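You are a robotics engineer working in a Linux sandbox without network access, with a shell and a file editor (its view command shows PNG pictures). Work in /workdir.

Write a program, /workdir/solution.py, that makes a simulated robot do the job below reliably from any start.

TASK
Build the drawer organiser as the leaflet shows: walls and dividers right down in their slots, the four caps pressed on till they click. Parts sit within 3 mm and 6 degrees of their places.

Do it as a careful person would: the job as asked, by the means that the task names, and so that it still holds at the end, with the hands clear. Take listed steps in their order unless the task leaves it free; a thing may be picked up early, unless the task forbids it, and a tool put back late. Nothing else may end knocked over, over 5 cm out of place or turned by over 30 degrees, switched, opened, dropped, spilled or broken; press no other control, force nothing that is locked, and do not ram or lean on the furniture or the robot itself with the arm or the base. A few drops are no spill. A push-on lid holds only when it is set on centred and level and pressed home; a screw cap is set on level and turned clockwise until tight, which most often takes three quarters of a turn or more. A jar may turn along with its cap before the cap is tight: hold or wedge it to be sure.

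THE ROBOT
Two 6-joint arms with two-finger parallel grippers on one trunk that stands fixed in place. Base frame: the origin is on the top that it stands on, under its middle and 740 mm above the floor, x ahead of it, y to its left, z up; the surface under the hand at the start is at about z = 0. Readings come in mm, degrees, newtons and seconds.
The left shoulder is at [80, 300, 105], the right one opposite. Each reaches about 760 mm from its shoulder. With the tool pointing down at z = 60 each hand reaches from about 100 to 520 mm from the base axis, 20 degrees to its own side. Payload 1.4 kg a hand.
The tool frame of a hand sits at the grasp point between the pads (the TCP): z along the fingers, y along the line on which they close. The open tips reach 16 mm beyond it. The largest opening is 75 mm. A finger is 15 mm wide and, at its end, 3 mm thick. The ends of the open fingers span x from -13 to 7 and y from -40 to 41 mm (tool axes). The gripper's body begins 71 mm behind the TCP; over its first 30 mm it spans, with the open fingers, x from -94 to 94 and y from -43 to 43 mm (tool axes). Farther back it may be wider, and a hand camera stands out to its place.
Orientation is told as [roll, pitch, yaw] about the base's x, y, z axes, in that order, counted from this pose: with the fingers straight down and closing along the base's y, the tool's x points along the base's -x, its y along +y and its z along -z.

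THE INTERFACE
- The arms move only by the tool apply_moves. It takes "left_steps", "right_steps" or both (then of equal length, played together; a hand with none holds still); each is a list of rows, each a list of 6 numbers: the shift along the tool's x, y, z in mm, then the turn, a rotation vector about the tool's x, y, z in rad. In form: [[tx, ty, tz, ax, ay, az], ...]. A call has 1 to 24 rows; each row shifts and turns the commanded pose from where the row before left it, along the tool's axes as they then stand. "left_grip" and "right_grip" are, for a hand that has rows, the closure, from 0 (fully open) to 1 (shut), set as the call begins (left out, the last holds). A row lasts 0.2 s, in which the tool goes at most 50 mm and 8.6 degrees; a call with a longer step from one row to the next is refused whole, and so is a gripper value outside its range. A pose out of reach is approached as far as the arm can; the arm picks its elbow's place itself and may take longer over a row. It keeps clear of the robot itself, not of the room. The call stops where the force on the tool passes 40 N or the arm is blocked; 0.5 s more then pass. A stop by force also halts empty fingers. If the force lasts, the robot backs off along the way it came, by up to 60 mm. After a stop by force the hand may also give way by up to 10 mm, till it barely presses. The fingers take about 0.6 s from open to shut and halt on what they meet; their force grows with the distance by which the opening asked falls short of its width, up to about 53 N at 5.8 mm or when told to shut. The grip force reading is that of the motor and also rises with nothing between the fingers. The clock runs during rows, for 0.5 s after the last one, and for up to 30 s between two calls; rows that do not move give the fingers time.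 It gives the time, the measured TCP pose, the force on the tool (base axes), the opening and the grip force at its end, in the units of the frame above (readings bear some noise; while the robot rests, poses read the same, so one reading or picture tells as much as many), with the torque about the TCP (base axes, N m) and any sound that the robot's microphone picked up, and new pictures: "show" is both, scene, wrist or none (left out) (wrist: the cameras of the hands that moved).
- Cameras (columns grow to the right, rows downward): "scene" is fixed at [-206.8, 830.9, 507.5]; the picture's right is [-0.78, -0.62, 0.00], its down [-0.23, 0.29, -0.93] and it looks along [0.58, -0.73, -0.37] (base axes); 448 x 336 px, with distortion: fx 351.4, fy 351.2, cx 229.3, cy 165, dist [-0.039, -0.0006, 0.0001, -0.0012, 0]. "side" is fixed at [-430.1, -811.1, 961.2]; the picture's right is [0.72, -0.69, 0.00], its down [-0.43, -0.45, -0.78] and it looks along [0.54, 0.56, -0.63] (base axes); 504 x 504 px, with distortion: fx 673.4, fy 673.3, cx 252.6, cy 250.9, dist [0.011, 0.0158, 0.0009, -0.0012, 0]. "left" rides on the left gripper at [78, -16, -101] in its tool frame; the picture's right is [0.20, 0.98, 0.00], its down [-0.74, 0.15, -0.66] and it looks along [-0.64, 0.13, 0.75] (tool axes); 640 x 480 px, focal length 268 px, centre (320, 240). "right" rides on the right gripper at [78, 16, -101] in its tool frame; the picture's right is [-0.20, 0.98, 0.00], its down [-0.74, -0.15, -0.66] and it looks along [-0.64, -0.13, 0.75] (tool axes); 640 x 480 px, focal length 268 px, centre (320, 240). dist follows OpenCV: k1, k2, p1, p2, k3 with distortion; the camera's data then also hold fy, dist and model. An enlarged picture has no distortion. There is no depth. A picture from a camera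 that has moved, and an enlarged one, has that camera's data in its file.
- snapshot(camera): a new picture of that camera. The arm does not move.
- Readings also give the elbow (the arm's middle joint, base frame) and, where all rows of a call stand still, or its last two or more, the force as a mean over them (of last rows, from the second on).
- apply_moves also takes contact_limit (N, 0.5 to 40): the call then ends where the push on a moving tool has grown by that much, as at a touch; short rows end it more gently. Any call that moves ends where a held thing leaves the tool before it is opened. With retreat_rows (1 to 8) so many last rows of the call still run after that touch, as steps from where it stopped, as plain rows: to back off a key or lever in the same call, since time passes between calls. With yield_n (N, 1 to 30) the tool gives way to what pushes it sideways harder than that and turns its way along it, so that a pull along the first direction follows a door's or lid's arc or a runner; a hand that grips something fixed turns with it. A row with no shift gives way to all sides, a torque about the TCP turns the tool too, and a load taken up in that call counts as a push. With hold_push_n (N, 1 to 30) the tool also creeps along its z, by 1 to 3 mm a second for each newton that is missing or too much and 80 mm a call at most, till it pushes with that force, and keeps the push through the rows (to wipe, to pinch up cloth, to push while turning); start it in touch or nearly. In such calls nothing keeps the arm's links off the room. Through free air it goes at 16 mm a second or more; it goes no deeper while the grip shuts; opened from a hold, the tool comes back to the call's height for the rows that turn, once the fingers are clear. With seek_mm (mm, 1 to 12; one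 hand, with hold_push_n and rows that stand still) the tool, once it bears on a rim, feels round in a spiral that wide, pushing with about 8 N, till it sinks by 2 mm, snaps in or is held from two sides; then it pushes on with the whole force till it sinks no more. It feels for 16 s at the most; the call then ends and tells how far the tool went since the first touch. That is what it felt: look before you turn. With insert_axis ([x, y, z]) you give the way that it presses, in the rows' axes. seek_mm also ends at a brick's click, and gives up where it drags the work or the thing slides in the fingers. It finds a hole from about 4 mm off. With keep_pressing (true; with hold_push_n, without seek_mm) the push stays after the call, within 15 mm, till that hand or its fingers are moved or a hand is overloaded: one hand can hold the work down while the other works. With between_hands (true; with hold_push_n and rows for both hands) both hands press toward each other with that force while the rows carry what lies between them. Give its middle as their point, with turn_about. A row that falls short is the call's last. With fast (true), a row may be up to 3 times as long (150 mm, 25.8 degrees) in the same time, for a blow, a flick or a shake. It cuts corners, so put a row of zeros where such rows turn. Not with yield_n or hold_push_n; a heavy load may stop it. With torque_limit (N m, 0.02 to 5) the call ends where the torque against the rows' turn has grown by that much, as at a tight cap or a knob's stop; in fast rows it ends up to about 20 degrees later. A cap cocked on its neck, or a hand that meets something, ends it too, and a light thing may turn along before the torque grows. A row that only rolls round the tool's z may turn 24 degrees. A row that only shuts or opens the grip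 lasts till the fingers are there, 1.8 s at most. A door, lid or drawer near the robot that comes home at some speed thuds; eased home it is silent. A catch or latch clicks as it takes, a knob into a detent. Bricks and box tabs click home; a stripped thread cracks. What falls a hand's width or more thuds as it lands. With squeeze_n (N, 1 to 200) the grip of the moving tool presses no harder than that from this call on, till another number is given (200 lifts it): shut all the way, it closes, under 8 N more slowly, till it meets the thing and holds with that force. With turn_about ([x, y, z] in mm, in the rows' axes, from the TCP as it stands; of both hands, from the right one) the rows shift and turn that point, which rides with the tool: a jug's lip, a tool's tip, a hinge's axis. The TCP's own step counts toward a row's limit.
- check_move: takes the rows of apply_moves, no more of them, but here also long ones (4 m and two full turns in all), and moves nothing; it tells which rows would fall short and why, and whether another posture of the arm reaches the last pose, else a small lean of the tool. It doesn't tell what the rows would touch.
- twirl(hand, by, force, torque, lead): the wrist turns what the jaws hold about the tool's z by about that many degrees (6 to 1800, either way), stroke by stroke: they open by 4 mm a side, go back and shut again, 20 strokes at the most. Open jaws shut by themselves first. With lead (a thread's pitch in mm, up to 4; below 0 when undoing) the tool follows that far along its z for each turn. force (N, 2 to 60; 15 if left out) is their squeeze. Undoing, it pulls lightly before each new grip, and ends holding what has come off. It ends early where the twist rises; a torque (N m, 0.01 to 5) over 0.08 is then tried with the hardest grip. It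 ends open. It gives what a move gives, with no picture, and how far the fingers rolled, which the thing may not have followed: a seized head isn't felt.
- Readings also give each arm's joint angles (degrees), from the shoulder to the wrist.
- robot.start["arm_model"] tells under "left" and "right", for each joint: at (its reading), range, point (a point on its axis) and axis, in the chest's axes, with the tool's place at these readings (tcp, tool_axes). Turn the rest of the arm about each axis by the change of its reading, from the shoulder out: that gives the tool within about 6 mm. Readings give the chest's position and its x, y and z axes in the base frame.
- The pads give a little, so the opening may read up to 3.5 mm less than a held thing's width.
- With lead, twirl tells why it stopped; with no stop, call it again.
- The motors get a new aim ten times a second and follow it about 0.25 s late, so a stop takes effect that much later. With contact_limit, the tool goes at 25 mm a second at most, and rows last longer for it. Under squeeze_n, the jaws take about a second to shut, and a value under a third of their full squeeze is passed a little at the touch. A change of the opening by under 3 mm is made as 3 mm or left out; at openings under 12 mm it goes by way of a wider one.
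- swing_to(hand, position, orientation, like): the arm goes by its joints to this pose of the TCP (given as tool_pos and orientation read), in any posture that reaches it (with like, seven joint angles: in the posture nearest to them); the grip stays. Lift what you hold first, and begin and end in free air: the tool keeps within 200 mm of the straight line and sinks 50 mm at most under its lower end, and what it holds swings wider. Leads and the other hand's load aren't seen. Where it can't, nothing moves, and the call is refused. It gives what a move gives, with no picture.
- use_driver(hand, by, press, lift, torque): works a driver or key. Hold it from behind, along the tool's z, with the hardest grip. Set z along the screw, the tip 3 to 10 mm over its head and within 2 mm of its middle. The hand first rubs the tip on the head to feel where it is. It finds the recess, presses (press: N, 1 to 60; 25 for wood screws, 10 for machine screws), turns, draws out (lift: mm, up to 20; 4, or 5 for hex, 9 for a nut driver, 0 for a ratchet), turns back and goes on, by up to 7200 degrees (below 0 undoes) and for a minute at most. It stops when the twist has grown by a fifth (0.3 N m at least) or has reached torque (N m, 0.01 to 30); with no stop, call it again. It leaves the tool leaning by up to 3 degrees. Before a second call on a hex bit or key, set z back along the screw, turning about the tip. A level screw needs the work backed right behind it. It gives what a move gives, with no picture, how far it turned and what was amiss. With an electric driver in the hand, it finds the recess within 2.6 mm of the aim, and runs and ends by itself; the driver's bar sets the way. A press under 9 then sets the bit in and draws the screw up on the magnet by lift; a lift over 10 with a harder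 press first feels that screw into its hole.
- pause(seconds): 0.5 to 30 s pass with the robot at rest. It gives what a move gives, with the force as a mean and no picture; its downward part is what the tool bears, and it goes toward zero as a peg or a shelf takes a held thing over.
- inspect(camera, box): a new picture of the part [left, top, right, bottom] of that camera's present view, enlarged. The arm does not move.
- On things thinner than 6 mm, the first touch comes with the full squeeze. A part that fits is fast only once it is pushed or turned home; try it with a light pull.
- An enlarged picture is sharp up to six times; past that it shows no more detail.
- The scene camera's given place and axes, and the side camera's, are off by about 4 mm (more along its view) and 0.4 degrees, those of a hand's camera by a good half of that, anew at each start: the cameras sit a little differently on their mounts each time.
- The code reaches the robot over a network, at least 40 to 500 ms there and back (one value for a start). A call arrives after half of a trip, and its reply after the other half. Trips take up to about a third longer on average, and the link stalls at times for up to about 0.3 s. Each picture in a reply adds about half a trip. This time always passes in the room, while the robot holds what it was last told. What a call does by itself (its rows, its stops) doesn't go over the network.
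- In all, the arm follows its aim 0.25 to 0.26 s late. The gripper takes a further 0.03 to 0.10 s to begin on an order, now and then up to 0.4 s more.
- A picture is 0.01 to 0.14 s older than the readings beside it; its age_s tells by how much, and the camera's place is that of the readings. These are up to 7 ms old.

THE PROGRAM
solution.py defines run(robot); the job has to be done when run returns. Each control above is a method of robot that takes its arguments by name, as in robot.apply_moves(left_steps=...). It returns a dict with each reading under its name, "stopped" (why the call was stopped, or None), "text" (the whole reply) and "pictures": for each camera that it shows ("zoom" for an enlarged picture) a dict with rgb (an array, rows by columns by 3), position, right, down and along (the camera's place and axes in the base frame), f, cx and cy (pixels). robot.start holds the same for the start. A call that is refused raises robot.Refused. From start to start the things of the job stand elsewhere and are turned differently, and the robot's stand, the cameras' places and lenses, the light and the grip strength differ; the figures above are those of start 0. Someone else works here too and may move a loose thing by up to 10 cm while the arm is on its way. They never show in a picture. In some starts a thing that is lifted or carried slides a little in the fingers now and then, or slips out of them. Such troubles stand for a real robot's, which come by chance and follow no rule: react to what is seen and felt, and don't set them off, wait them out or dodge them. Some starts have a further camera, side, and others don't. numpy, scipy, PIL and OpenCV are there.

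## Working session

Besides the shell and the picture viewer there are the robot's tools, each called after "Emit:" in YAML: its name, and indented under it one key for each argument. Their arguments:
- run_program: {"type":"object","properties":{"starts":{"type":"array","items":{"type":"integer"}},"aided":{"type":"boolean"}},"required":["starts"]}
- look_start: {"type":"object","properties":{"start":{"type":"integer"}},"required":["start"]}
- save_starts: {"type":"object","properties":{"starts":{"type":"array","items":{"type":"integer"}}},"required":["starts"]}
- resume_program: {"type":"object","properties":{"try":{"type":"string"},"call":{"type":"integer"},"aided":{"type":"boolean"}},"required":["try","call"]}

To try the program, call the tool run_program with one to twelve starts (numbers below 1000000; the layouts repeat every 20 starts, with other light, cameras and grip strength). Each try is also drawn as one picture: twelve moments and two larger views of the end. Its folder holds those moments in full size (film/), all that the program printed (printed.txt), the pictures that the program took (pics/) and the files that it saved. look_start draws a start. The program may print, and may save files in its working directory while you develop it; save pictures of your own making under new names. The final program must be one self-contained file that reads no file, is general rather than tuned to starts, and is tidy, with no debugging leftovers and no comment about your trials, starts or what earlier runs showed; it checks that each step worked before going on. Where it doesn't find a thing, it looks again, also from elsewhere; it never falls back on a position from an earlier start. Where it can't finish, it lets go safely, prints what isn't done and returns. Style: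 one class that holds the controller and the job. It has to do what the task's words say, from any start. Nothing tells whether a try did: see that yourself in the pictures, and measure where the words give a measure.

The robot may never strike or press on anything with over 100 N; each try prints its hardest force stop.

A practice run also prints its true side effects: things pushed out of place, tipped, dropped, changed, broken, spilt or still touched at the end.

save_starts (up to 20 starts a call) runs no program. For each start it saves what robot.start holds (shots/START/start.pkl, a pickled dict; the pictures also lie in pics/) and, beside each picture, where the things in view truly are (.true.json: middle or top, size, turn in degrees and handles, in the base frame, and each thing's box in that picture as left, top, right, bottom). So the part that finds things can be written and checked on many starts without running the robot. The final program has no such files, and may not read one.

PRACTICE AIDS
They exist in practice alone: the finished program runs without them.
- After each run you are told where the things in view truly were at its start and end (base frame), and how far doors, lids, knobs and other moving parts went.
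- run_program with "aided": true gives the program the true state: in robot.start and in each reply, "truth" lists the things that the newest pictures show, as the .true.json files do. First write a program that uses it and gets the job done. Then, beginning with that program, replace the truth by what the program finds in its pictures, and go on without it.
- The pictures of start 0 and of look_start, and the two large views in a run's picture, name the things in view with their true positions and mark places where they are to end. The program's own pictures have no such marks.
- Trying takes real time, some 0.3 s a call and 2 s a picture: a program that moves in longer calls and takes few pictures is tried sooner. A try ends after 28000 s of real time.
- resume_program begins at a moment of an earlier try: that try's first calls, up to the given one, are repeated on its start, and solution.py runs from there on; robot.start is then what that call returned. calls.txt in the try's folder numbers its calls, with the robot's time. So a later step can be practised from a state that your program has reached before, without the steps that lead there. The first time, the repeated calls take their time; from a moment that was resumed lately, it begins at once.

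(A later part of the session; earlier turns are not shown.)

```bash
cd /workdir/dev; diff -r src src_055; cat src/j_job.py
```

```text
diff -r src/d_grasps.py src_055/d_grasps.py
189c189
< PATIENCE, MOST_MOVES = 30, 320
---
> PATIENCE, MOST_MOVES = 24, 250
diff -r src/g_look.py src_055/g_look.py
335,336c335,336
<     def check_seat(self, part, views, lead):
<         """The fit of a placed part; it is taken to stand too high if that fits better by lead."""
---
>     def check_seat(self, part, views):
>         """The fit of a placed part, which may stand too high in its slot."""
341c341
<         aside, pitch = (2.5, 3) if part.kind in SMALL else (1, .4)
---
>         pitch = 3 if part.kind in SMALL else .4
343,348c343,346
<         high = locate(views, part.shape, shift(z=4) @ seat,
<                       doubts(aside, aside, 6, max(1, pitch), pitch + 2, max(.5, pitch), seat), others)
<         fit = high if high.quality > firm.quality + lead else firm
<         fit.misses = carry(fit.pose, FEET[part.kind]) - carry(seat, FEET[part.kind])
<         fit.height = fit.misses[:, 2].max()
<         say("seat", part.kind, float(firm.quality), float(high.quality), fit.count, fit.misses)
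---
>         high = locate(views, part.shape, shift(z=4) @ seat, doubts(1, 1, 6, 1, pitch + 2, .5, seat), others)
>         fit = high if high.quality > firm.quality + .12 else firm
>         fit.heights = (carry(inverse(seat) @ fit.pose, FEET[part.kind]) - FEET[part.kind])[:, 2]
>         say("seat", part.kind, float(firm.quality), float(high.quality), fit.count, fit.heights)
diff -r src/j_job.py src_055/j_job.py
15,17d14
<     def empty_hands(self):
<         return [hand for hand, arm in self.arms.items() if not arm.part]
< 
187c184
<             depth = MOUTHS[part.kind][0] - self.feet(hand, place)[:, 2].min()
---
>             rise = above[2, 3] - place[2, 3] - self.feet(hand, place)[:, 2].min()
189,191c186,187
<             self.line(hand, shift(z=depth + 12) @ self.tool(hand), pace=4)
<             # A panel that is drawn out again may take a post or wall along.
<             if depth > 3.5 and part.kind not in SMALL and not self.review() or not self.holding(hand):
---
>             self.line(hand, shift(z=rise) @ self.tool(hand), pace=4)
>             if not self.holding(hand):
217c213
<         for hand in self.empty_hands():
---
>         for hand in SIDE:
472c468
<         for hand in self.empty_hands() * 3:
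---
>         for hand in [*SIDE] * 2:
488,494c484,489
<         """Presses down a part that stands too high, or slides a post over its hole. One that stays so,
<         or is gone, counts as loose again. Returns whether anything had to be done."""
<         if fit.quality < .4 or fit.height > 2:
<             fit = self.check_seat(part, self.view_assembly(part) or views, .12)
<         gone, high = fit.quality < .25 and fit.count > 20, fit.height > 2.2
<         back = -fit.misses[0] * [1, 1, 0]
<         if gone or high and part.pushes > 4:
---
>         """Presses down a part that stands too high; one that stays so, or is gone, counts as loose
>         again. Returns whether anything had to be done."""
>         if fit.quality < .4 or fit.heights.max() > 2:
>             fit = self.check_seat(part, self.view_assembly(part) or views)
>         gone, high = fit.quality < .25 and fit.count > 20, fit.heights.max() > 2.2
>         if gone or high and part.pushes > 2:
498,501d492
<         elif high and part.kind == "post" and norm(back) > 1.5 and part.pushes % 3 != 1:
<             say("BESIDE", part.kind, back)
<             part.pushes += 1
<             self.slide(part.shape, shift(z=8) @ fit.pose, back * (1 + 3 / norm(back)), self.room(bottom=False))
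504,505c495,496
<             foot, top = FEET[part.kind][fit.misses[:, 2].argmax()], part.shape.solids[0, 1, 2]
<             self.push_home(part, np.array([.7 * foot[0], 0, top + fit.height]), (8, 15))
---
>             foot, top = FEET[part.kind][fit.heights.argmax()], part.shape.solids[0, 1, 2]
>             self.push_home(part, np.array([.7 * foot[0], 0, top + fit.heights.max()]), (8, 15))
528,531c519
<         for hand in SIDE:
<             if self.holding(hand):
<                 self.rest(hand)
<         views = self.view_assembly()
---
>         views, self.shaken = self.view_assembly(), False
534,537c522,525
<         fits = [(part, self.check_seat(part, views, .04)) for part in self.parts if part.state == "placed"]
<         self.shaken = any([self.mend_cap(part) if part.kind == "cap" and not part.clicked
<                            else self.mend_seat(part, fit, views) for part, fit in fits])
<         return not self.shaken
---
>         fits = [(part, self.check_seat(part, views)) for part in self.parts if part.state == "placed"]
>         mended = [self.mend_cap(part) if part.kind == "cap" and not part.clicked
>                   else self.mend_seat(part, fit, views) for part, fit in fits]
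>         return not any(mended)
547c535
<             if kinds and not self.shaken:
---
>             if kinds:
550d537
<                 self.shaken |= self.next_step() != kinds
552,557c539
<                 if not kinds:
<                     return
<                 # A lost part that is needed only later may lie in the way now.
<                 for kind in PLACES:
<                     if kind not in kinds and self.all_of(kind, "lost"):
<                         self.search(kind)
---
>                 return
560a543,549
>             empty = not any(self.holding(hand) for hand in SIDE)
>             if empty and self.next_step() and (self.shaken or self.next_step() != kinds):
>                 self.review()
>                 # A lost part that is needed only later may lie in the way now.
>                 for kind in PLACES:
>                     if kind not in self.next_step() and self.all_of(kind, "lost"):
>                         self.search(kind)

    # -----------------------------------------------------------------------------------------
    # Gripping and letting go

    def holding(self, hand):
        """Whether the hand still has its part; one that it has lost is marked so."""
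        arm, part = self.arms[hand], self.arms[hand].part
        if part and abs(arm.opening + .9 - widths(part.kind, inverse(part.hold))) > 2.5:
            say("LOST", part.kind, float(arm.opening), middle_of(part.shape, self.whereabouts(part)))
            part.pose, part.state, part.sought = self.whereabouts(part), "lost", False
            arm.part, self.shaken = None, True
            self.line(hand, shift(z=STAND_OFF) @ self.tool(hand), pace=7)
        return arm.part is not None

    def empty_hands(self):
        return [hand for hand, arm in self.arms.items() if not arm.part]

    def free_opening(self, hand, tools, width, most, room):
        """The opening, up to most over this width, that leaves the fingers space on both sides."""
        return width + max(range(11, most + 1, 3), key=lambda spare: spare / 100 + min(
            spare / 2, clearance(room, tools, hand_spheres(hand, width + spare), False).min()))

    def grip(self, hand, part, grasp):
        """Closes the hand on a loose part, or on one in the other hand; returns whether it has it."""
        arm, width, loose = self.arms[hand], widths(part.kind, grasp), part.state == "loose"
        expected = self.whereabouts(part)
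        goal = expected @ grasp
        way = way_out(goal) if loose else -goal[:3, 2]
        back = pose(position=np.outer((0, 10, 22, STAND_OFF), way)) @ goal
        opening = self.free_opening(hand, back, width, 20 if loose else 11, self.room(part))
        if not self.travel(hand, self.joints_for(hand, back[-1]), opening):
            return False
        if not loose and not self.holding(OTHER[hand]):
            return False
        if not self.sight(hand, part) and not part.failures:
            part.sure = False
            return False
        if apart(part.shape, part.pose, expected) > 7:
            return False
        goal, tip = part.pose @ grasp, np.array([[0, 0, 12]])
        if self.line(hand, shift(*way * 16) @ goal, pace=10):
            self.settle(hand, shift(*way * 16) @ goal, tip, 2, 3)
            if self.line(hand, goal, pace=6):
                self.settle(hand, goal, tip, 1, .8)
                say("grip miss", self.miss(hand, goal, tip))
                self.send(hand, still=6, opening=0)
        say("width", float(arm.opening))
        hold = inverse(self.tool(hand)) @ part.pose
        if abs(arm.opening + .9 - width) > 1:
            self.let_go(hand, part, hold)
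            part.sure = False
            return False
        arm.part, part.state, part.hold, part.checked = part, "held", squared(hold, part.shape), False
        return True

    def retreat(self, hand, part, hold, ways):
        """Tool poses along the first of these ways that the arm can follow freely, up to where
        the fingers can shut clear of the part."""
        tool, room, options = self.tool(hand), self.room(part), []
        own = make_room([(part.shape, tool @ hold)])
        ajar = hand_spheres(hand, widths(part.kind, inverse(hold)) + 11)
        for way in ways:
            steps = pose(position=np.outer(np.arange(0, 100, 6), way)) @ tool
            steps = steps[:7 + clearance(own, steps[6:], hand_spheres(hand, 0), False, 10).argmax()]
            ease = min(3, self.leeway(hand, steps).min() - 2, clearance(room, steps[2:], ajar).min(),
                       clearance(own, steps[2:], ajar).min())
            options.append((ease - len(options) / 10, steps))
        ranked = [steps for _, steps in sorted(options, key=lambda option: -option[0])]
        return next((steps for steps in ranked[:3] if self.allowed(hand, self.joints_for(hand, steps))),
                    ranked[0])

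    def let_go(self, hand, part, hold):
        """Takes the strain off the joints, opens and draws back until the part is left behind.
        Unless the other hand has it, the fingers then shut to feel that it hasn't come along."""
        arm, passed = self.arms[hand], self.arms[OTHER[hand]].part is part
        self.send_joints(hand, [arm.joints])
        arm.part, tool = None, self.tool(hand)
        fan = tool @ turn("y", (0, 25, -25, 50, -50, 70, -70)) @ inverse(tool)
        steps = self.retreat(hand, part, hold, [-tool[:3, 2]] if passed else fan[:, :3, :3] @ way_out(tool))
        opening = self.free_opening(hand, steps, widths(part.kind, inverse(hold)),
                                    11 if passed else 32, self.room(part))
        self.send(hand, still=3, opening=opening)
        for further in (0, 2, 4):
            self.line(hand, shift(*further * (steps[1] - steps[0])[:3, 3]) @ steps[-1], pace=7, still=1)
            if passed or self.send(hand, still=4, opening=0) and arm.opening < 3:
                return
            say("CAME ALONG", float(arm.opening))
            self.shaken = True
            self.send(hand, still=4, opening=opening)

    def pick_up(self, hand, part, grasp):
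        if not self.grip(hand, part, grasp):
            return False
        points, rise = carry(part.pose, part.shape.points), STAND_OFF
        if self.over_bottom(points.mean(0)) and part.kind != "post":
            rise = max(rise, CLUTTER - points[:, 2].min())
        self.line(hand, shift(z=rise) @ self.tool(hand), pace=7, still=1)
        return True

    def bring(self, hand, T, spare=0):
        """Carries the held part to this pose, or up to spare higher; returns whether it got there."""
        goal = T @ inverse(self.arms[hand].part.hold)
        goal = shift(z=spare * (self.leeway(hand, shift(z=spare) @ goal) > 3)) @ goal
        arrived = self.travel(hand, self.joints_for(hand, goal))
        return self.holding(hand) and arrived

    def set_down(self, hand, T):
        """Stands the held part free, to be gripped anew."""
        part = self.arms[hand].part
        if not (self.bring(hand, shift(z=20) @ T, 10) and self.check_hold(hand, self.witness(hand))):
            return False
        goal, feet = T @ inverse(part.hold), carry(part.hold, FEET[part.kind])
        if clearance(self.room(), goal[None], hand_spheres(hand, 36))[0] < 0:
            return False
        if not self.line(hand, shift(z=4) @ goal, pace=6):
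            return False
        self.settle(hand, shift(z=3) @ goal, np.vstack([feet, feet + 60 * part.hold[:3, 2]]), 1.5, 1.5)
        self.press(hand, [(shift(z=-3) @ goal, 0, 5)], feet.mean(0))
        if not self.holding(hand):
            return False
        part.pose = shift(*self.miss(hand, goal, feet).mean(0) * [1, 1, 0]) @ T
        part.state, part.sure = "loose", True
        self.let_go(hand, part, part.hold)
        return True

    def lay_down(self, hand):
        """Lays the held part on a free spot of the table, however it then comes to rest."""
        part, draw, spheres = self.arms[hand].part, self.random.uniform, self.bulk(hand, 50)
        tools = (shift(draw(200, 500, 6000), draw(-400, 400, 6000)) @ turn("z", draw(-180, 180, 6000))
                 @ turn("y", draw(-60, 40, 6000)) @ turn("x", draw(-60, 60, 6000)) @ DOWN)
        tools = shift(z=1 - clearance(make_room([]), tools, spheres, enough=200)) @ tools
        tools = tools[np.minimum(self.leeway(hand, tools), self.leeway(hand, shift(z=40) @ tools)) > 6]
        cost = (middle_of(part.shape, tools @ part.hold)[:, 2]
                - clearance(self.room(built=True), tools, spheres, False, 60))
        for goal in tools[np.argsort(cost)[:8]]:
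            if self.holding(hand) and self.travel(hand, self.joints_for(hand, shift(z=40) @ goal)):
                self.line(hand, goal, pace=6)
                break
        if self.holding(hand):
            part.pose, part.state, part.sure, part.failures = self.whereabouts(part), "loose", False, 1
            self.let_go(hand, part, part.hold)

    def hand_over(self, giver, T, grasp):
        part, taker = self.arms[giver].part, OTHER[giver]
        before = part.hold
        if not self.bring(giver, T):
            return False
        if not self.check_hold(giver, False):
            self.check_hold(giver, self.witness(giver))
        if not self.holding(giver) or apart(part.shape, part.hold, before) > 3:
            return False
        if not self.grip(taker, part, grasp):
            return False
        self.let_go(giver, part, before)
        self.rest(giver)
        return True

    def take_aim(self, hand, careful):
        """Sees where the bottom and the held part are; returns whether both are sure."""
        if not careful and self.follow_bottom(hand) and self.check_hold(hand, False):
            return True
        witnessed = self.witness(hand)
        seen = witnessed and self.follow_bottom(OTHER[hand])
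        seen = self.follow_bottom(hand, seen) or seen
        return bool(seen) and self.holding(hand) and self.check_hold(hand, witnessed)

    def put(self, hand, place):
        """Puts the held part into its place and lets go; returns whether it went in."""
        part, snaps = self.arms[hand].part, self.snaps
        above = place @ shift(z=MOUTHS[part.kind][0] + 12)
< truncated lines 289-403 >
...          if not self.line(hand, shift(*asked * ahead) @ goal, pace=4):
                    break
                gone = self.miss(hand, goal, point)[0] @ ahead
        say("NUDGE", shape.radius, way, float(length), float(asked), float(gone))
        self.line(hand, shift(*-6 * ahead + [0, 0, STAND_OFF]) @ self.tool(hand), pace=6)
        return ahead * max(norm(way) - length + gone, 0)

    def grip_costs(self, part, poses, room):
        """What each grasp costs each hand with the part in each of these poses."""
        grasps = GRASPS[part.kind]
        return grasps.cost + np.array([self.effort(hand, part.kind, poses, grasps.poses, room, STAND_OFF)
                                       for hand in SIDE])

    def nudge(self, part):
        """Pushes a part that no hand can use as it lies towards a spot where one can grip it."""
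        room = self.room(part)
        ways = self.free_ways(part.shape, part.pose, room, 280)
        poses = pose(position=ways) @ part.pose
        cost = self.grip_costs(part, poses, self.room(part, built=True)).min((0, 2), initial=25)
        for way in ways[np.argsort(cost + norm(ways) / 40 + norm(poses[:, :3, 3] - [330, 0, 0]) / 25)[:25]]:
            gone = self.slide(part.shape, part.pose, way * min(1, 90 / norm(way)), room)
            if gone is not None:
                part.pose = shift(*gone) @ part.pose
                return

    def draw_bottom(self):
        """Slides the bottom nearer if a wall's place is at the end of the arms' reach."""
        def worst(way):
            (kind, place), moved = far[0], inverse(self.bottom()) @ shift(*way) @ self.bottom()
            return min(self.hardship(kind, moved @ place, False), 12)

        far = sorted(self.open_places(STEPS[1]), key=lambda item: -(self.bottom() @ item[1])[0, 3])[:1]
        now = worst(np.zeros(3)) if far else 0
        if now < 3:
            return
        carried = [part for part in self.parts if part.state == "loose"
                   and self.over_bottom(middle_of(part.shape, part.pose))]
        room = self.room(*carried, bottom=False)
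        ways = self.free_ways(self.assembly, self.bottom(), room, 46)
        cost = np.array([worst(way) + way[0] / 200 + norm(way) / 80 for way in ways])
        for index in np.argsort(cost)[:8]:
            gone = self.slide(self.assembly, self.bottom(), ways[index], room) if cost[index] < now else None
            if gone is not None:
                self.state[-3:-1] += gone[:2]
                self.unsettle(8, 4)
                for part in carried:
                    part.pose, part.sure = shift(*gone) @ part.pose, False
                self.view_assembly()
                return

    # -----------------------------------------------------------------------------------------
    # The job

    def open_places(self, kinds):
        return [(kind, place) for kind in kinds for place in PLACES[kind] if not any(
            norm(part.place[:3, 3] - place[:3, 3]) < 1 for part in self.all_of(kind, "placed"))]

    def next_step(self):
        return next((kinds for kinds in STEPS if self.open_places(kinds)), None)

    def hardship(self, kind, place, bottom=True):
        """What it costs the better hand to put a part into this place."""
        grasps, room = GRASPS[kind], self.room(*self.parts, bottom=bottom)
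        return min((grasps.cost + self.seat_effort(hand, kind, place, grasps.poses, room)).min()
                   for hand in SIDE)

    def choose_direction(self):
        """Turns the bottom's frame half round if the notched panels are easier to bring that way."""
        costs = []
        for _ in range(2):
            self.state[-1] += 180
            costs.append(sum(min(self.plan(self.all_of(kind, "loose")[0], place).cost, 50)
                             for kind in ("long wall", "long divider") for place in PLACES[kind]))
        say("direction", np.array(costs))
        self.state[-1] += 180 * (costs[0] < costs[1])

    def in_the_way(self):
        """The loose parts that lie where the organiser is to stand, or too near to be gripped later."""
        site, parts = make_room([(SITE, self.bottom())]), []
        for part in self.parts:
            if part.state == "loose" and part.failures < 5 and not self.in_rack(part):
                gap = clearance(site, part.pose[None], dots(part.shape), False)[0]
                if gap < 4 or (gap < 35 and part.kind == "cap" and np.isinf(
                        self.grip_costs(part, part.pose[None], self.room(part, built=True))).all()):
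                    parts.append(part)
        return parts

    def move_aside(self, part):
        """Takes a part that isn't needed yet to a free spot."""
        costs = self.grip_costs(part, part.pose[None], self.room(part))[:, 0]
        costs += self.random.uniform(0, 2, costs.shape) * part.failures
        side, grasp = np.unravel_index(costs.argmin(), costs.shape)
        hand, failures = list(SIDE)[side], part.failures
        say("ASIDE", self.robot.n, part.kind, part.pose[:3, 3], float(costs.min()))
        if np.isinf(costs.min()):
            self.nudge(part)
        elif self.pick_up(hand, part, GRASPS[part.kind].poses[grasp]):
            self.lay_down(hand)
        part.sure, part.failures = False, failures + 1

    def make_sure(self, part):
        """Examines a loose part. One that doesn't show, or is still doubtful after failed moves,
        counts as lost."""
        fit = self.examine(part, part.pose)
        found = fit and (fit.sure or part.sought or part.failures < 2)
        part.state, part.pose = ("loose", fit.pose) if found else ("lost", part.pose)
        part.sure, part.sought = True, False

    def search(self, kind):
        """Looks for the lost parts of this kind all over the table, and closely where one last was."""
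        below = middle_of(SHAPES[kind], self.all_of(kind, "lost")[0].pose) * [1, 1, 0] + [0, 0, 30]
        self.find_lost(kind, self.look_round(5) + self.look_at(below, 130, count=4))

    def look_again(self, kind):
        """Brings what is known of the parts of this kind up to date."""
        for part in self.all_of(kind, "loose"):
            spare = any(other.sure for other in self.all_of(kind, "loose"))
            if not part.sure and (part.failures or not spare):
                self.make_sure(part)
        lost = self.all_of(kind, "lost")
        if lost and not (all(part.sought for part in lost) and self.all_of(kind, "loose")):
            self.search(kind)
        # A part that slipped from the fingers may have fallen into its place.
        for part, (_, place) in product(self.all_of(kind, "loose"), self.open_places([kind])):
            gaps = apart(part.shape, self.bottom() @ place @ ALIKE[kind], part.pose)
            if gaps.min() < 4:
                self.note_placed(part, place @ ALIKE[kind][gaps.argmin()])

    def choose(self, kinds, parts):
        """The plan for the hardest open place that one of these parts can be brought to, or None."""
        places = sorted(self.open_places(kinds), key=lambda item: -self.hardship(*item))
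        places.sort(key=lambda item: not (parts[0].state == "held" and item[1] is self.aim))
        best = Record(cost=np.inf)
        for care, (kind, place) in product((1, .3), places):
            for part in parts:
                if part.kind == kind and best.cost > 4.5:
                    plan = self.plan(part, place, care)
                    if plan.cost < best.cost:
                        best, best.part, self.aim = plan, part, place
            if best.cost < np.inf:
                return best
        return None

    def advance(self, kinds):
        """Makes one move towards filling a place of these kinds."""
        holder = [hand for hand in SIDE if self.holding(hand)]
        for kind in () if holder else kinds:
            self.look_again(kind)
        strays = [] if holder else self.in_the_way()
        if strays and not strays[-1].sure:
            return self.make_sure(strays[-1])
        if len(strays) > 1 or strays and strays[0].kind not in kinds:
            return self.move_aside(strays[-1])
        loose = strays or [part for kind in kinds for part in self.all_of(kind, "loose")]
        parts = [self.arms[hand].part for hand in holder] or [part for part in loose if part.sure]
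        if not parts:
            return
        plan = self.choose(kinds, parts)
        if holder and (plan is None or parts[0].failures > 3):
            say("LAY DOWN", self.robot.n)
            return self.lay_down(holder[0])
        if plan is None:
            part = min(loose, key=lambda part: (part.sure, part.failures))
            if part.sure and part.failures and self.in_rack(part):
                self.draw_bottom()
            elif part.sure and part.failures:
                self.nudge(part)
            part.sure, part.failures = False, part.failures + 1
            return
        part = plan.part
        say("PLAN", self.robot.n, part.kind, part.state, part.pose[:3, 3].round(), "->", self.aim[:2, 3], plan.hand, plan.move, float(plan.cost), clock())
        if not holder:
            done = self.pick_up(plan.hand, part, plan.grasp)
        elif plan.move == "put":
            done = self.put(plan.hand, plan.goal)
        elif plan.move == "set down":
            done = self.set_down(plan.hand, plan.goal)
        else:
            done = self.hand_over(plan.hand, plan.goal, plan.next_grasp)
        part.failures = 0 if done else part.failures + 1
        failed(self, done)
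        if part.state == "placed" and part.kind == "cap" and not part.clicked:
            self.press_cap(part)

    def view_assembly(self, part=None):
        """Two views of the whole assembly, or of one part of it."""
        views = []
        for hand in self.empty_hands() * 3:
            middle, distance = self.bottom()[:3, 3] + [0, 0, 60], 280
            if part:
                middle, distance = middle_of(part.shape, self.whereabouts(part)), 150 + part.shape.radius
            if len(views) < 2 and self.go_to_see(hand, middle, views, 1, distance):
                view = self.follow_bottom(hand, bool(views))
                if view and part:
                    view = self.view(hand, middle + (part.shape.radius + 15) * COMPASS)
                if view:
                    view.seen_from = inverse(self.bottom()) @ view.pose
                    views.append(view)
        for view in views:
            view.pose = self.bottom() @ view.seen_from
        return views

    def mend_seat(self, part, fit, views):
        """Presses down a part that stands too high, or slides a post over its hole. One that stays so,
        or is gone, counts as loose again. Returns whether anything had to be done."""
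        if fit.quality < .4 or fit.height > 2:
            fit = self.check_seat(part, self.view_assembly(part) or views, .12)
        gone, high = fit.quality < .25 and fit.count > 20, fit.height > 2.2
        back = -fit.misses[0] * [1, 1, 0]
        if gone or high and part.pushes > 4:
            say("UNSEATED", part.kind)
            self.note_placed(part, None)
            part.pose, part.sure, part.failures, part.pushes, part.clicked = fit.pose, False, 1, 0, False
        elif high and part.kind == "post" and norm(back) > 1.5 and part.pushes % 3 != 1:
            say("BESIDE", part.kind, back)
            part.pushes += 1
            self.slide(part.shape, shift(z=8) @ fit.pose, back * (1 + 3 / norm(back)), self.room(bottom=False))
        elif high:
            say("HIGH", part.kind)
            foot, top = FEET[part.kind][fit.misses[:, 2].argmax()], part.shape.solids[0, 1, 2]
            self.push_home(part, np.array([.7 * foot[0], 0, top + fit.height]), (8, 15))
        return gone or high

    def mend_cap(self, cap):
        """Examines a cap that hasn't clicked. If it stands in its hole it is pressed again; if not, it
        counts as loose. Returns whether anything had to be done."""
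        place, cap.pose = cap.place, self.whereabouts(cap)
        standing = shift(z=2) @ cap.pose @ ALIKE["cap"]
        self.note_placed(cap, None)
        self.make_sure(cap)
        say("MEND CAP", cap.state, cap.pushes, float(apart(cap.shape, standing, cap.pose).min()))
        if cap.state == "lost" or apart(cap.shape, standing, cap.pose).min() > 5:
            cap.pushes = 0
            return True
        self.note_placed(cap, place)
        if cap.pushes > 4:
            return False
        self.press_cap(cap)
        return True

    def review(self):
        """Checks that every placed part is home and sees to those that aren't; returns whether all
        was well."""
        for hand in SIDE:
            if self.holding(hand):
                self.rest(hand)
        views = self.view_assembly()
        if not views:
            raise RuntimeError("the bottom was lost from sight")
        fits = [(part, self.check_seat(part, views, .04)) for part in self.parts if part.state == "placed"]
        self.shaken = any([self.mend_cap(part) if part.kind == "cap" and not part.clicked
                           else self.mend_seat(part, fit, views) for part, fit in fits])
        return not self.shaken

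    def build(self):
        self.get_bearings()
        self.survey()
        self.draw_bottom()
        self.choose_direction()
        idle = 0
        for _ in range(MOST_MOVES):
            kinds, placed = self.next_step(), sum(part.state == "placed" for part in self.parts)
            if kinds and not self.shaken:
                checkpoint(self, kinds[0][:4] + kinds[0][-4:])
                self.advance(kinds)
                self.shaken |= self.next_step() != kinds
            elif self.review():
                if not kinds:
                    return
                # A lost part that is needed only later may lie in the way now.
                for kind in PLACES:
                    if kind not in kinds and self.all_of(kind, "lost"):
                        self.search(kind)
            idle = 0 if sum(part.state == "placed" for part in self.parts) > placed else idle + 1
            if idle == PATIENCE:
                break
        raise RuntimeError("no progress after many tries")

    def stand_back(self):
        """Lays down whatever is still held and takes both hands clear."""
        for hand in SIDE:
            if self.holding(hand):
                self.lay_down(hand)
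        for hand in SIDE:
            self.rest(hand)

    def run(self):
        for stage in (self.build, self.stand_back):
            try:
                stage()
            except Exception as trouble:
                say("TRACE", __import__("traceback").format_exc())
                print("Stopped:", trouble)
        undone = [kind for kind, _ in self.open_places(PLACES)]
        undone += ["click of a cap" for cap in self.all_of("cap", "placed") if not cap.clicked]
        print("Not done: " + ", ".join(undone) if undone else "The organiser is built.")


def run(robot):
    Builder(robot).run()
```

```bash
cd /workdir/dev; sed -n 168,300p src/j_job.py; cat src/i_insert.py
```

```text
        """Puts the held part into its place and lets go; returns whether it went in."""
        part, snaps = self.arms[hand].part, self.snaps
        above = place @ shift(z=MOUTHS[part.kind][0] + 12)
        for attempt in range(3):
            expected = self.bottom() @ above @ inverse(part.hold)
            if not self.bring(hand, self.bottom() @ above, 4 if part.kind in SMALL else 12):
                return False
            if not self.take_aim(hand, attempt or part.failures or part.kind in SMALL):
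                return False
            if apart(part.shape, self.bottom() @ above, expected @ part.hold) > 10:
                return False
            if self.insert(hand, place, attempt + 3 * part.failures) and self.holding(hand):
                self.let_go(hand, part, part.hold)
                self.note_placed(part, place)
                part.clicked = self.snaps > snaps
                return True
            self.shaken = True
            if not self.holding(hand):
                return False
            depth = MOUTHS[part.kind][0] - self.feet(hand, place)[:, 2].min()
            self.send_joints(hand, [self.arms[hand].joints])
            self.line(hand, shift(z=depth + 12) @ self.tool(hand), pace=4)
            # A panel that is drawn out again may take a post or wall along.
            if depth > 3.5 and part.kind not in SMALL and not self.review() or not self.holding(hand):
                return False
        return False

    def note_placed(self, part, place):
        """Adds a part to the assembly or, with no place, takes it out."""
        part.state, part.place = "loose" if place is None else "placed", place
        self.assembly = joined([(SHAPES["bottom"], EYE)] + [(other.shape, other.place) for other in self.parts
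                                                            if other.state == "placed"])
        self.unsettle(.5, .2)

    # -----------------------------------------------------------------------------------------
    # Working with shut fingertips

    def hover_over(self, top, way=np.zeros(3), room=None):
        """Takes a hand's shut fingertips over the point top, so that they can come down there and go
        on by way through the room. Returns the hand, its pose at top and the lowest point, or None."""
        draw = self.random.uniform
        turns = (turn("z", draw(-180, 180, 4000)) @ turn("y", draw(-60, 35, 4000))
                 @ turn("x", draw(-30, 30, 4000)) @ DOWN)
        tips = np.array([(x, y, 16) for x in (-6, 4.5) for y in (-2.5, 2.5)])
        shares = np.exp(-carry(turns, tips - tips.mean(0))[..., 2] / .6)
        shares /= shares.sum(1, keepdims=True)
        points = shares @ tips
        vague = (shares * norm(tips - points[:, None])).sum(1)
        tools, choices = shift(*top) @ turns @ pose(position=-points), []
        for hand in self.empty_hands():
            keep = np.all([self.leeway(hand, shift(*step) @ tools) > 6
                           for step in (way, way * 0, (0, 0, 18))], 0)
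            for share in np.linspace(0, 1, 1 + int(norm(way) / 10)):
                onward = shift(*share * way + [0, 0, 5]) @ tools[keep]
                keep[keep] = clearance(room if share else self.room(), onward, hand_spheres(hand, 0)) > 2
            for index in np.flatnonzero(keep)[:250]:
                levers = jacobian(self.frames(hand, self.joints_for(hand, tools[index])), top)[2] / RAD / 1000
                give = 30 * np.abs(levers / STIFFNESS)
                choices.append((give.max() + .3 * norm(give) + .5 * vague[index], hand, index))
        for _, hand, index in sorted(choices)[:3]:
            if self.travel(hand, self.joints_for(hand, shift(z=16) @ tools[index]), 0):
                say("tip", hand, float(_), float(vague[index]))
                return hand, tools[index], points[index]
        return None

    def push_home(self, part, spot, forces):
        """Presses on a spot of a placed part, harder and harder until it clicks."""
        before, snaps = self.bottom(), self.snaps
        part.pushes += 1
        reach = self.hover_over(carry(before @ part.place, spot[None])[0])
        if reach is None:
            return
        hand, goal, point = reach
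        self.follow_bottom(hand)
        goal = self.bottom() @ inverse(before) @ goal
        if self.line(hand, shift(z=4) @ goal, pace=5):
            self.settle(hand, shift(z=4) @ goal, point[None], 1, 2)
            self.press(hand, [(goal, 3, 3)], point)
            for force in forces:
                if self.snaps > snaps or not self.press(hand, [(goal, force, 4 if force < 30 else 1)], point):
                    break
                say("push", hand, force, self.miss(hand, goal, point[None]), np.array(self.reply[hand + "_force"]))
            self.press(hand, [(goal, 0, 4)], point)
        self.line(hand, shift(z=25) @ goal, pace=6)
        part.clicked |= self.snaps > snaps

    def press_cap(self, cap):
        self.push_home(cap, np.r_[2 * DITHER[cap.pushes], 10], (18, 27, 36, 44))

    def free_ways(self, shape, T, room, longest):
        """Random ways along which a thing can slide without meeting anything."""
        draw, spheres = self.random.uniform, dots(shape)
        ways = (turn("z", draw(0, 360, 900)) @ shift(15 * (longest / 15) ** draw(0, 1, 900)))[:, :3, 3]
        least = min(clearance(room, shift(z=3) @ T[None], spheres, False)[0] - 1, 2)
        for share in np.linspace(1, 0, int(longest / 12), endpoint=False):
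            poses = pose(position=share * ways + [0, 0, 3]) @ T
            ways = ways[clearance(room, poses, spheres, False, 3) > least]
        return ways[:70]

    def slide(self, shape, T, way, room):
        """Pushes a thing along from behind; returns the way that it seems to have gone, or None if
        no hand could get at it."""
        middle, ahead = middle_of(shape, T), way / norm(way)
        middle[2] = min(middle[2], carry(T, shape.points)[:, 2].min() + 8)
        behind = middle - np.outer(np.arange(220), ahead)
        gaps = gaps_at(make_room([(shape, T)]), behind)
        touch, start = (behind[np.flatnonzero(gaps < gap).max(initial=0)] for gap in (3, 13))
        reach = self.hover_over(start - [0, 0, 3], touch - start + way, room)
        if reach is None:
            return None
        hand, goal, point = reach[0], shift(z=3) @ reach[1], reach[2][None]
        length, asked, gone = norm(touch - start + way), 0, 0
        if self.line(hand, goal, pace=5):
            self.settle(hand, goal, point, 2, 1)
            # The harder the thing resists, the farther the fingers trail their command.
            while gone < length - 3 and asked - gone < 14 + shape.radius / 7:
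                asked += min(18, length - gone)
                if not self.line(hand, shift(*asked * ahead) @ goal, pace=4):
                    break
                gone = self.miss(hand, goal, point)[0] @ ahead
        say("NUDGE", shape.radius, way, float(length), float(asked), float(gone))
        self.line(hand, shift(*-6 * ahead + [0, 0, STAND_OFF]) @ self.tool(hand), pace=6)
        return ahead * max(norm(way) - length + gone, 0)

    def grip_costs(self, part, poses, room):
        """What each grasp costs each hand with the part in each of these poses."""
        grasps = GRASPS[part.kind]
        return grasps.cost + np.array([self.effort(hand, part.kind, poses, grasps.poses, room, STAND_OFF)
                                       for hand in SIDE])

    def nudge(self, part):
        """Pushes a part that no hand can use as it lies towards a spot where one can grip it."""
        room = self.room(part)

    # -----------------------------------------------------------------------------------------
    # Putting a held part in its place

    def feet(self, hand, place):
        """How far the held part's feet are from their seats, in the place's axes."""
        part = self.arms[hand].part
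        now = inverse(self.bottom() @ place) @ self.tool(hand) @ part.hold
        return carry(now, FEET[part.kind]) - FEET[part.kind]

    def enter(self, hand, place, height, aside):
        """Tries once to get past the mouth at this height; walls lean in with one edge first."""
        part = self.arms[hand].part
        mouth = self.bottom() @ place @ shift(*aside, height)
        feet, back = carry(part.hold, FEET[part.kind]), inverse(part.hold)
        leaning = "wall" in part.kind and height == MOUTHS[part.kind][0]
        if leaning:
            def at(side, degrees, ahead, z):
                return (mouth @ shift(0, side * (3 + ahead), z) @ turn("x", -side * degrees)
                        @ shift(y=-3 * side) @ back)

            side = max((1, -1), key=lambda side: self.leeway(hand, at(side, LEAN, 0, 0)))
            over = at(side, LEAN, -2.5, 4)
            stages = [(at(side, LEAN, -2.5, -5), 0, 4), (at(side, LEAN, 3, -6), 0, 4),
                      (at(side, 0, 3, -7), 0, 5), (at(side, 0, 0, -12), 0, 3)]
        else:
            over = shift(z=3.5) @ mouth @ back
            stages = [(shift(z=-2) @ mouth @ back, 0, 3), (shift(z=-10) @ mouth @ back, 0, 3)]
        if not self.line(hand, shift(z=1) @ over, pace=6):
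            return False
        self.settle(hand, over, feet, 1 if leaning else .6)
        say("over", self.feet(hand, place))
        if norm(self.miss(hand, over, feet)[:, :2]).max() > 6:
            return False
        self.press(hand, stages, feet.mean(0))
        say("in", self.robot.n, self.feet(hand, place))
        return self.feet(hand, place)[:, 2].max() < height - (3.8 if part.kind in SMALL else 6.5)

    def lower(self, hand, place, goal):
        """Lowers the part in its slot step by step; returns whether it got down to this height."""
        part = self.arms[hand].part
        seat, point = self.bottom() @ place, carry(part.hold, FEET[part.kind]).mean(0)
        lowest, stuck = np.inf, 0
        while stuck < 2:
            feet = self.feet(hand, place)
            say("lower", self.robot.n, feet, stuck)
            if feet[:, 2].max() < goal + 3.5:
                return True
            if np.abs(feet[:, :2]).max() > 6 or np.ptp(feet[:, 2]) > 7:
                return False
            height = feet[:, 2].mean()
            stuck, lowest = (0, height) if height < lowest - 4.5 else (stuck + 1, lowest)
            step = seat @ shift(z=max(height - 11, goal or -4))
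            if not self.press(hand, [(step @ inverse(part.hold), 0, 4)], point):
                return False
        return False

    def insert(self, hand, place, attempt):
        """Takes the held part through each mouth down to its seat; returns whether it is there."""
        mouths = MOUTHS[self.arms[hand].part.kind]
        for height, below in zip(mouths, (*mouths[1:], None)):
            for aside in np.roll(DITHER, -3 * attempt, 0)[:3 if height < mouths[0] else 2]:
                if self.enter(hand, place, height, aside):
                    break
            else:
                return False
            if not self.lower(hand, place, below + 6 if below else 0):
                return False
        return True
```

```bash
cd /workdir/dev; cat src/f_motion.py; cat devkit.py main.py
```

```text
    # -----------------------------------------------------------------------------------------
    # Moving

    def send(self, hand, commands=(), still=0, opening=None, **options):
        """Plays commanded poses, then some still rows; returns whether all of it ran."""
        arm = self.arms[hand]
        path = [arm.command]
        for goal in commands:
            start, step = path[-1], untwist(inverse(path[-1]) @ goal)
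            count = int(max(norm(step[:3]) / 45, norm(step[3:]) / .14)) + 1
            path.extend(start @ twist(np.outer(np.arange(1, count + 1) / count, step)))
        path = np.array(path + path[-1:] * still)
        rows = untwist(inverse(path[:-1]) @ path[1:])
        if opening is not None:
            options[hand + "_grip"] = float(np.clip(1 - opening / 75, 0, 1))
        for first in range(0, len(rows), 24):
            reply = self.robot.apply_moves(**{hand + "_steps": rows[first:first + 24].tolist()}, **options)
            self.take_readings(reply)
            short = "out of reach" in reply["text"]
            arm.setbacks += [self.tool(hand)] * short
            if short or reply["stopped"]:
                arm.command = tool_reading(reply, hand)
                return False
        arm.command = path[-1]
        return True

    def take_readings(self, reply):
        self.reply = reply  # dev
        self.snaps += "snap" in reply["text"]
        for hand, arm in self.arms.items():
            self.note_joints(hand, solve_joints(hand, tool_reading(reply, hand)))
            arm.opening = reply[hand + "_grip_width"]

    def send_joints(self, hand, joints, **options):
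        return self.send(hand, links(hand, np.clip(joints, JOINT_LOW, JOINT_HIGH))[-1], **options)

    def allowed(self, hand, joints):
        """Whether the robot, which keeps clear of itself, would follow this path of joint angles."""
        marks = joints[::-max(2, len(joints) // 24 + 1)][::-1]
        path = np.vstack([[self.arms[hand].command], links(hand, marks)[-1]])
        rows = untwist(inverse(path[:-1]) @ path[1:]).tolist()
        try:
            return "fall short" not in self.robot.check_move(**{hand + "_steps": rows})["text"]
        except self.robot.Refused:
            return False

    def line(self, hand, goal, pace=15, **options):
        """Moves the tool straight to goal, by pace mm a row."""
        start = self.tool(hand)
        step = untwist(inverse(start) @ goal)
        count = int(max(norm(step[:3]), 200 * norm(step[3:])) / pace) + 1
        tools = start @ twist(np.outer(np.arange(1, count + 1) / count, step))
        joints = self.joints_for(hand, tools)
        joints += FRICTION * np.tanh((joints - self.arms[hand].joints) / .3)
        reached = np.cumprod(self.leeway(hand, tools) > min(0, self.leeway(hand, start)) - 3) > 0
        return reached[0] and self.send_joints(hand, joints[reached], **options) and reached[-1]

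    def miss(self, hand, goal, points):
        """How far points, given in the tool's frame, are from where the pose goal puts them."""
        return carry(self.tool(hand), points) - carry(goal, points)

    def settle(self, hand, goal, points, sideways=.5, upright=1.5, tries=5):
        """Works against the joints' friction until the points are near enough to their aims."""
        arm = self.arms[hand]
        for _ in range(tries):
            miss = self.miss(hand, goal, points)
            if norm(miss[:, :2]).max() < sideways and np.abs(miss[:, 2]).max() < upright:
                return True
            aim = self.joints_for(hand, goal)
            lead = np.clip(solve_joints(hand, arm.command) - arm.joints, -.8, .8)
            way = np.sign(aim - arm.joints) * (np.abs(aim - arm.joints) > .12)
            lead += way * np.maximum(0, FRICTION / 2 - way * lead)
            if not self.send_joints(hand, [aim + lead]):
                break
        return False

    def room(self, *without, bottom=True, built=False):
        """Everything on the table but these parts; if built, with the organiser at its full size."""
        organiser = [(SITE if built else self.assembly, self.bottom())] if bottom else []
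        loose = [(part.shape, part.pose) for part in self.parts
                 if part.state == "loose" and not any(part is other for other in without)]
        return make_room([*organiser, (ROBOT, EYE), *self.racks, *self.fixtures, *loose])

    def bulk(self, hand, opening):
        """Spheres round the hand and what it holds."""
        spheres, part = hand_spheres(hand, opening), self.arms[hand].part
        if part:
            points = carry(part.hold, part.shape.points[::2])
            spheres = np.vstack([spheres, np.c_[points, np.ones(len(points))]])
        return spheres

    def body(self, hand, bare=False):
        """Spheres round this arm's links and hand as they stand and, unless bare, what it holds."""
        frames = self.frames(hand)
        corners = np.array([frame[:3, 3] for frame in frames[1:5]])
        bones = np.linspace(corners[:-1], corners[1:], 7).reshape(-1, 3)
        spheres = (hand_spheres if bare else self.bulk)(hand, self.arms[hand].opening)
        return np.vstack([np.c_[bones, np.full(len(bones), 42)],
                          np.c_[carry(frames[-1], spheres[:, :3]), spheres[:, 3]]])

    def ways(self, hand, goal):
        """Paths of joint angles to goal, the plainest first: they leave and arrive from above or
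        along the fingers, go back by the way that the arm came, or make random detours."""
        arm, raised, back = self.arms[hand], np.outer((0, 7, 15, 26), -np.eye(6)[1]), shift(z=(-50, -110))
        starts, goals = (np.vstack([end + raised, solve_joints(hand, links(hand, end)[-1] @ back)])
                         for end in (arm.joints, goal))
        plans = [[starts[a], goals[b]] for a, b in sorted(product(range(6), repeat=2), key=sum)]
        plans += [[*arm.way_back, end] for end in goals]
        for scatter in self.random.uniform(1, 3, 150):
            a, b = (self.random.choice(ends[1:]) + self.random.normal(size=6) * [2, 3, 5, 5, 3, 3] * scatter
                    for ends in (starts, goals))
            between = (a + b) / 2 + self.random.normal(size=6) * [12, 8, 12, 12, 12, 25] + raised[1]
            plans.append([a, between, b])
        for plan in plans:
            path = [arm.joints]
            for corner in (*np.clip(plan, JOINT_LOW, JOINT_HIGH), goal):
                step = corner - path[-1]
                count = int(np.abs(step * [1.6, 1.6, 1.3, 1, 1, .7]).max() / 1.5) + 1
                path.extend(path[-1] + np.outer(np.arange(1, count + 1) / count, step))
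            yield np.array(path[1:])

    def route(self, hand, goal, opening):
        """A path to goal that keeps clear of everything known and that the robot allows, or None."""
        start, room, other = self.arms[hand].joints, self.room(), self.body(OTHER[hand])
        spheres = self.bulk(hand, max(opening, self.arms[hand].opening))
        errors, foot = self.joint_errors(hand, goal), self.foot(hand)
        wrist = np.array([(0, 0, z, 45) for z in (0, 40, 80)])
        forearm = np.array([(0, 0, z, 42) for z in np.linspace(0, FOREARM, 7)])

        def gaps(joints):
            frames = links(hand, joints + errors)
            tools = foot @ frames[-1]
            return tools, np.c_[
                (carry(tools, spheres[:, :3])[..., 2] - spheres[:, 3]).min(1),
                np.minimum(clearance(room, tools, spheres, enough=20),
                           clearance(room, foot @ frames[4], wrist, enough=20)),
                np.minimum(sphere_gaps(other, tools, spheres), sphere_gaps(other, foot @ frames[2], forearm)),
                unfolded(hand, frames[-1])]

        def free(path, floor):
            """Near its ends, a path may be as tight as they are."""
            tools, gap = gaps(path)
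            away = norm(tools[:, None, :3, 3] - ends[:, :3, 3]) + 2 * angle_between(tools[:, None], ends)
            tight = end_gaps - 1.5 + np.maximum(away - 60, 0)[..., None] * [.4, .2, .2, .2]
            return (gap >= np.minimum([floor, 16, 16, 10], tight.min(1))).all()

        ends, end_gaps = gaps(np.array([start, goal]))
        paths = (path for floor in (CLUTTER + 18, 0) for path in self.ways(hand, goal)
                 if free(path[::6], floor) and free(path, floor))
        path = next((path for path in islice(paths, 60) if self.allowed(hand, path)), None)
        if path is None: say("NO ROUTE", self.robot.n, hand, start, goal, end_gaps)  # dev
        return path

    def travel(self, hand, goal, opening=None):
        """Goes to these joint angles by a free path; the other arm makes way if it is empty."""
        arm, other = self.arms[hand], OTHER[hand]
        if np.abs(goal - REST * MIRROR[hand]).max() > 1 and not self.arms[other].part:
            if not self.rest(other) and self.rest(hand):
                self.rest(other)
        leeway = self.leeway(hand, self.tool(hand, goal))
        path = self.route(hand, goal, opening or arm.opening) if leeway > -1 else None
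        if path is None:
            arm.setbacks.append(self.tool(hand, goal))
            return False
        arm.way_back, marks = path[:len(path) // 2:-8], [0]
        for index in range(len(path)):
            ramp = min(len(marks), 1 + (len(path) - index) // 3, 5)
            if index - marks[-1] >= ramp or index == len(path) - 1:
                marks.append(index)
        # Fingers that still reach round something don't move until they are away from it.
        late = opening is not None and any(
            clearance(self.room(), self.tool(hand)[None], hand_spheres(hand, width))[0] < 6
            for width in (opening, arm.opening))
        if not self.send_joints(hand, path[marks[1:]], still=1, opening=None if late else opening):
            return False
        if late:
            self.send(hand, still=3, opening=opening)
        # Clear of their stops, what the joints miss by beyond friction is an error in the reckoned command.
        if leeway > 4:
            arm.command = links(hand, arm.joints - .85 * np.clip(arm.joints - goal, -.7, .7))[-1]
        return True

    def rest(self, hand):
        """Takes the arm out of the way; returns whether it is."""
        goal = REST * MIRROR[hand]
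        return np.abs(self.arms[hand].joints - goal).max() < 3 or self.travel(hand, goal)

    def press(self, hand, stages, point, **options):
        """Goes through stages of (pose, force, rows), leaning on the soft joints so as to push
        down with each force at point, which is given in the tool's frame."""
        path = [solve_joints(hand, self.arms[hand].command)]
        for goal, force, rows in stages:
            aim = self.joints_for(hand, goal)
            aim += FRICTION * np.tanh((aim - self.arms[hand].joints) / .3)
            levers = jacobian(self.frames(hand, aim), carry(goal, point[None])[0])[:3] / RAD / 1000
            step = aim + levers[2] * -force / STIFFNESS - path[-1]
            path.extend(path[-1] + np.outer(np.arange(1, rows + 1) / rows, step))
        return self.send_joints(hand, path[1:], **options)

# ======================================= dev only
import pickle, time, os, resource
np.set_printoptions(precision=2,suppress=True,linewidth=190); cv2.setNumThreads(1)
class Counting:
    def __init__(s,r): s.r=r; s.n=0; s.start=r.start; s.Refused=r.Refused; s.truth=r.start.get('truth'); s.log=[]
    def __getattr__(s,name):
        def f(**k):
            s.n+=1; r=getattr(s.r,name)(**k); s.truth=r.get('truth') or s.truth
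            if name=='check_move':
                open('log.txt','a').write('%d check %s\n'%(s.n,r['text'][:150])); return r
            with open('log.txt','a') as o:
                hs=[h for h in SIDE if h+'_steps' in k]
                o.write('%d %s '%(s.n,name)+' '.join('%s rows %d pos %s F %s M %s w %s J %s'%(h,len(k[h+'_steps']),r[h+'_tool_pos'],r[h+'_force'],r[h+'_moment'],r[h+'_grip_width'],r[h+'_joint angles']) for h in hs)+' '+' / '.join(l for l in r['text'].split('\n') if not l.startswith(('left_','right_','chest','time','truth')))[:300]+'\n')
            if r.get('stopped'): say('[%d] STOP'%s.n,r['stopped'])
            for l in r['text'].split('\n'):
                if 'sound' in l or 'hear' in l: say('[%d]'%s.n,l)
            return r
        return f
def canvas(v,k=1,g=.7): return cv2.resize(np.uint8(255*np.clip(v.image[...,::-1]/255.,0,1)**g),None,fx=k,fy=k,interpolation=cv2.INTER_CUBIC)
def overlay(v,pieces,col=(0,255,0),r=5):
    img=canvas(v)
    for i,(sh,T) in enumerate(pieces):
        ix=visible_edges(v,sh,T,pieces[:i]+pieces[i+1:])
        for u in project(v,carry(T,sh.points[ix]))[0]: cv2.circle(img,tuple(np.int32(u*8)),r,col,-1,cv2.LINE_AA,3)
    return img
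def deg(x): return np.r_[x[:3],x[3:]/RAD]
T0=time.time(); CKS=set()
def clock(): return 't%.0f cpu%.0f mb%d'%((time.time()-T0)/60,time.process_time(),resource.getrusage(resource.RUSAGE_SELF).ru_maxrss/1024)
def say(*a):
    with open('say.txt','a') as o: print(*[np.round(x,1).ravel() if isinstance(x,np.ndarray) else '%.2f'%x if isinstance(x,float) else x for x in a],file=o)
MAXCALLS=1900
def checkpoint(b,name):
    if b.robot.n>MAXCALLS and name!='end': raise RuntimeError('too many calls (dev)')
    if name in CKS: return
    CKS.add(name); pickle.dump(({k:v for k,v in b.__dict__.items() if k not in('robot','reply')},b.robot.n),open(f'ck_{name}.pkl','wb')); say('checkpoint',name,b.robot.n,clock())
def restore(b,path):
    d,n=pickle.load(open(path,'rb')); b.__dict__.update(d); b.robot.n=n
def verdict(b):
    checkpoint(b,'end'); print('failed',open('say.txt').read().count('FAILED'))
def pack(v):
    d={k:x for k,x in vars(v).items() if k not in('image','distances','gold','free','between')}
    d.update({k:cv2.imencode('.png',np.uint8(np.clip(getattr(v,k)+.5*(k=='image'),0,255)))[1] for k in('image','free','between')}); return d
def shot(b,vs,pieces,tag,prior=None,others=()):
    cv2.imwrite('o%04d_%s.jpg'%(b.robot.n,tag),np.hstack([overlay(v,pieces) for v in vs[-4:]]))
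    kind=[k for k in SHAPES if SHAPES[k].radius==pieces[0][0].radius]
    if prior is not None: pickle.dump(dict(views=[pack(v) for v in vs],kind=kind[0],prior=prior,fit=pieces[0][1],others=[(s.boxes,s.solids,T) for s,T in others],truth=b.robot.truth,bottom=b.bottom(),tools={h:b.tool(h) for h in SIDE}),open('v%04d_%s.pkl'%(b.robot.n,tag),'wb'))
_send=Builder.send
def send(s,hand,*a,**k):
    ok=_send(s,hand,*a,**k); arm=s.arms[hand]
    with open('lag.txt','a') as o: print(s.robot.n,hand,*np.round(arm.joints,2),*np.round(solve_joints(hand,arm.command)-arm.joints,2),file=o)
    return ok
Builder.send=send
FAILS=[0]; MAXFAIL=9
def failed(b,done):
    if done: return
    say('FAILED',b.robot.n); FAILS[0]+=1
    if FAILS[0]>=MAXFAIL: raise RuntimeError('too many failures (dev)')
def resume(robot,path):
    b=Builder(Counting(robot)); restore(b,path)
    for p in b.parts: p.shape=SHAPES[p.kind]; p.__dict__.update({**vars(make_part(p.kind,p.pose)),**vars(p)})
    b.racks=[(RACKS[i][0],T) for i,(_,T) in enumerate(b.racks)]; b.assembly=joined([(SHAPES['bottom'],EYE)]+[(p.shape,p.place) for p in b.parts if p.state=='placed'])
    Builder.get_bearings=Builder.survey=Builder.choose_direction=lambda s:0
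    return b
def run(robot):
    b=Builder(Counting(robot))
    b.random=np.random.default_rng(int(os.getcwd().split('start')[-1]))
    try: b.run()
    finally: verdict(b)
```

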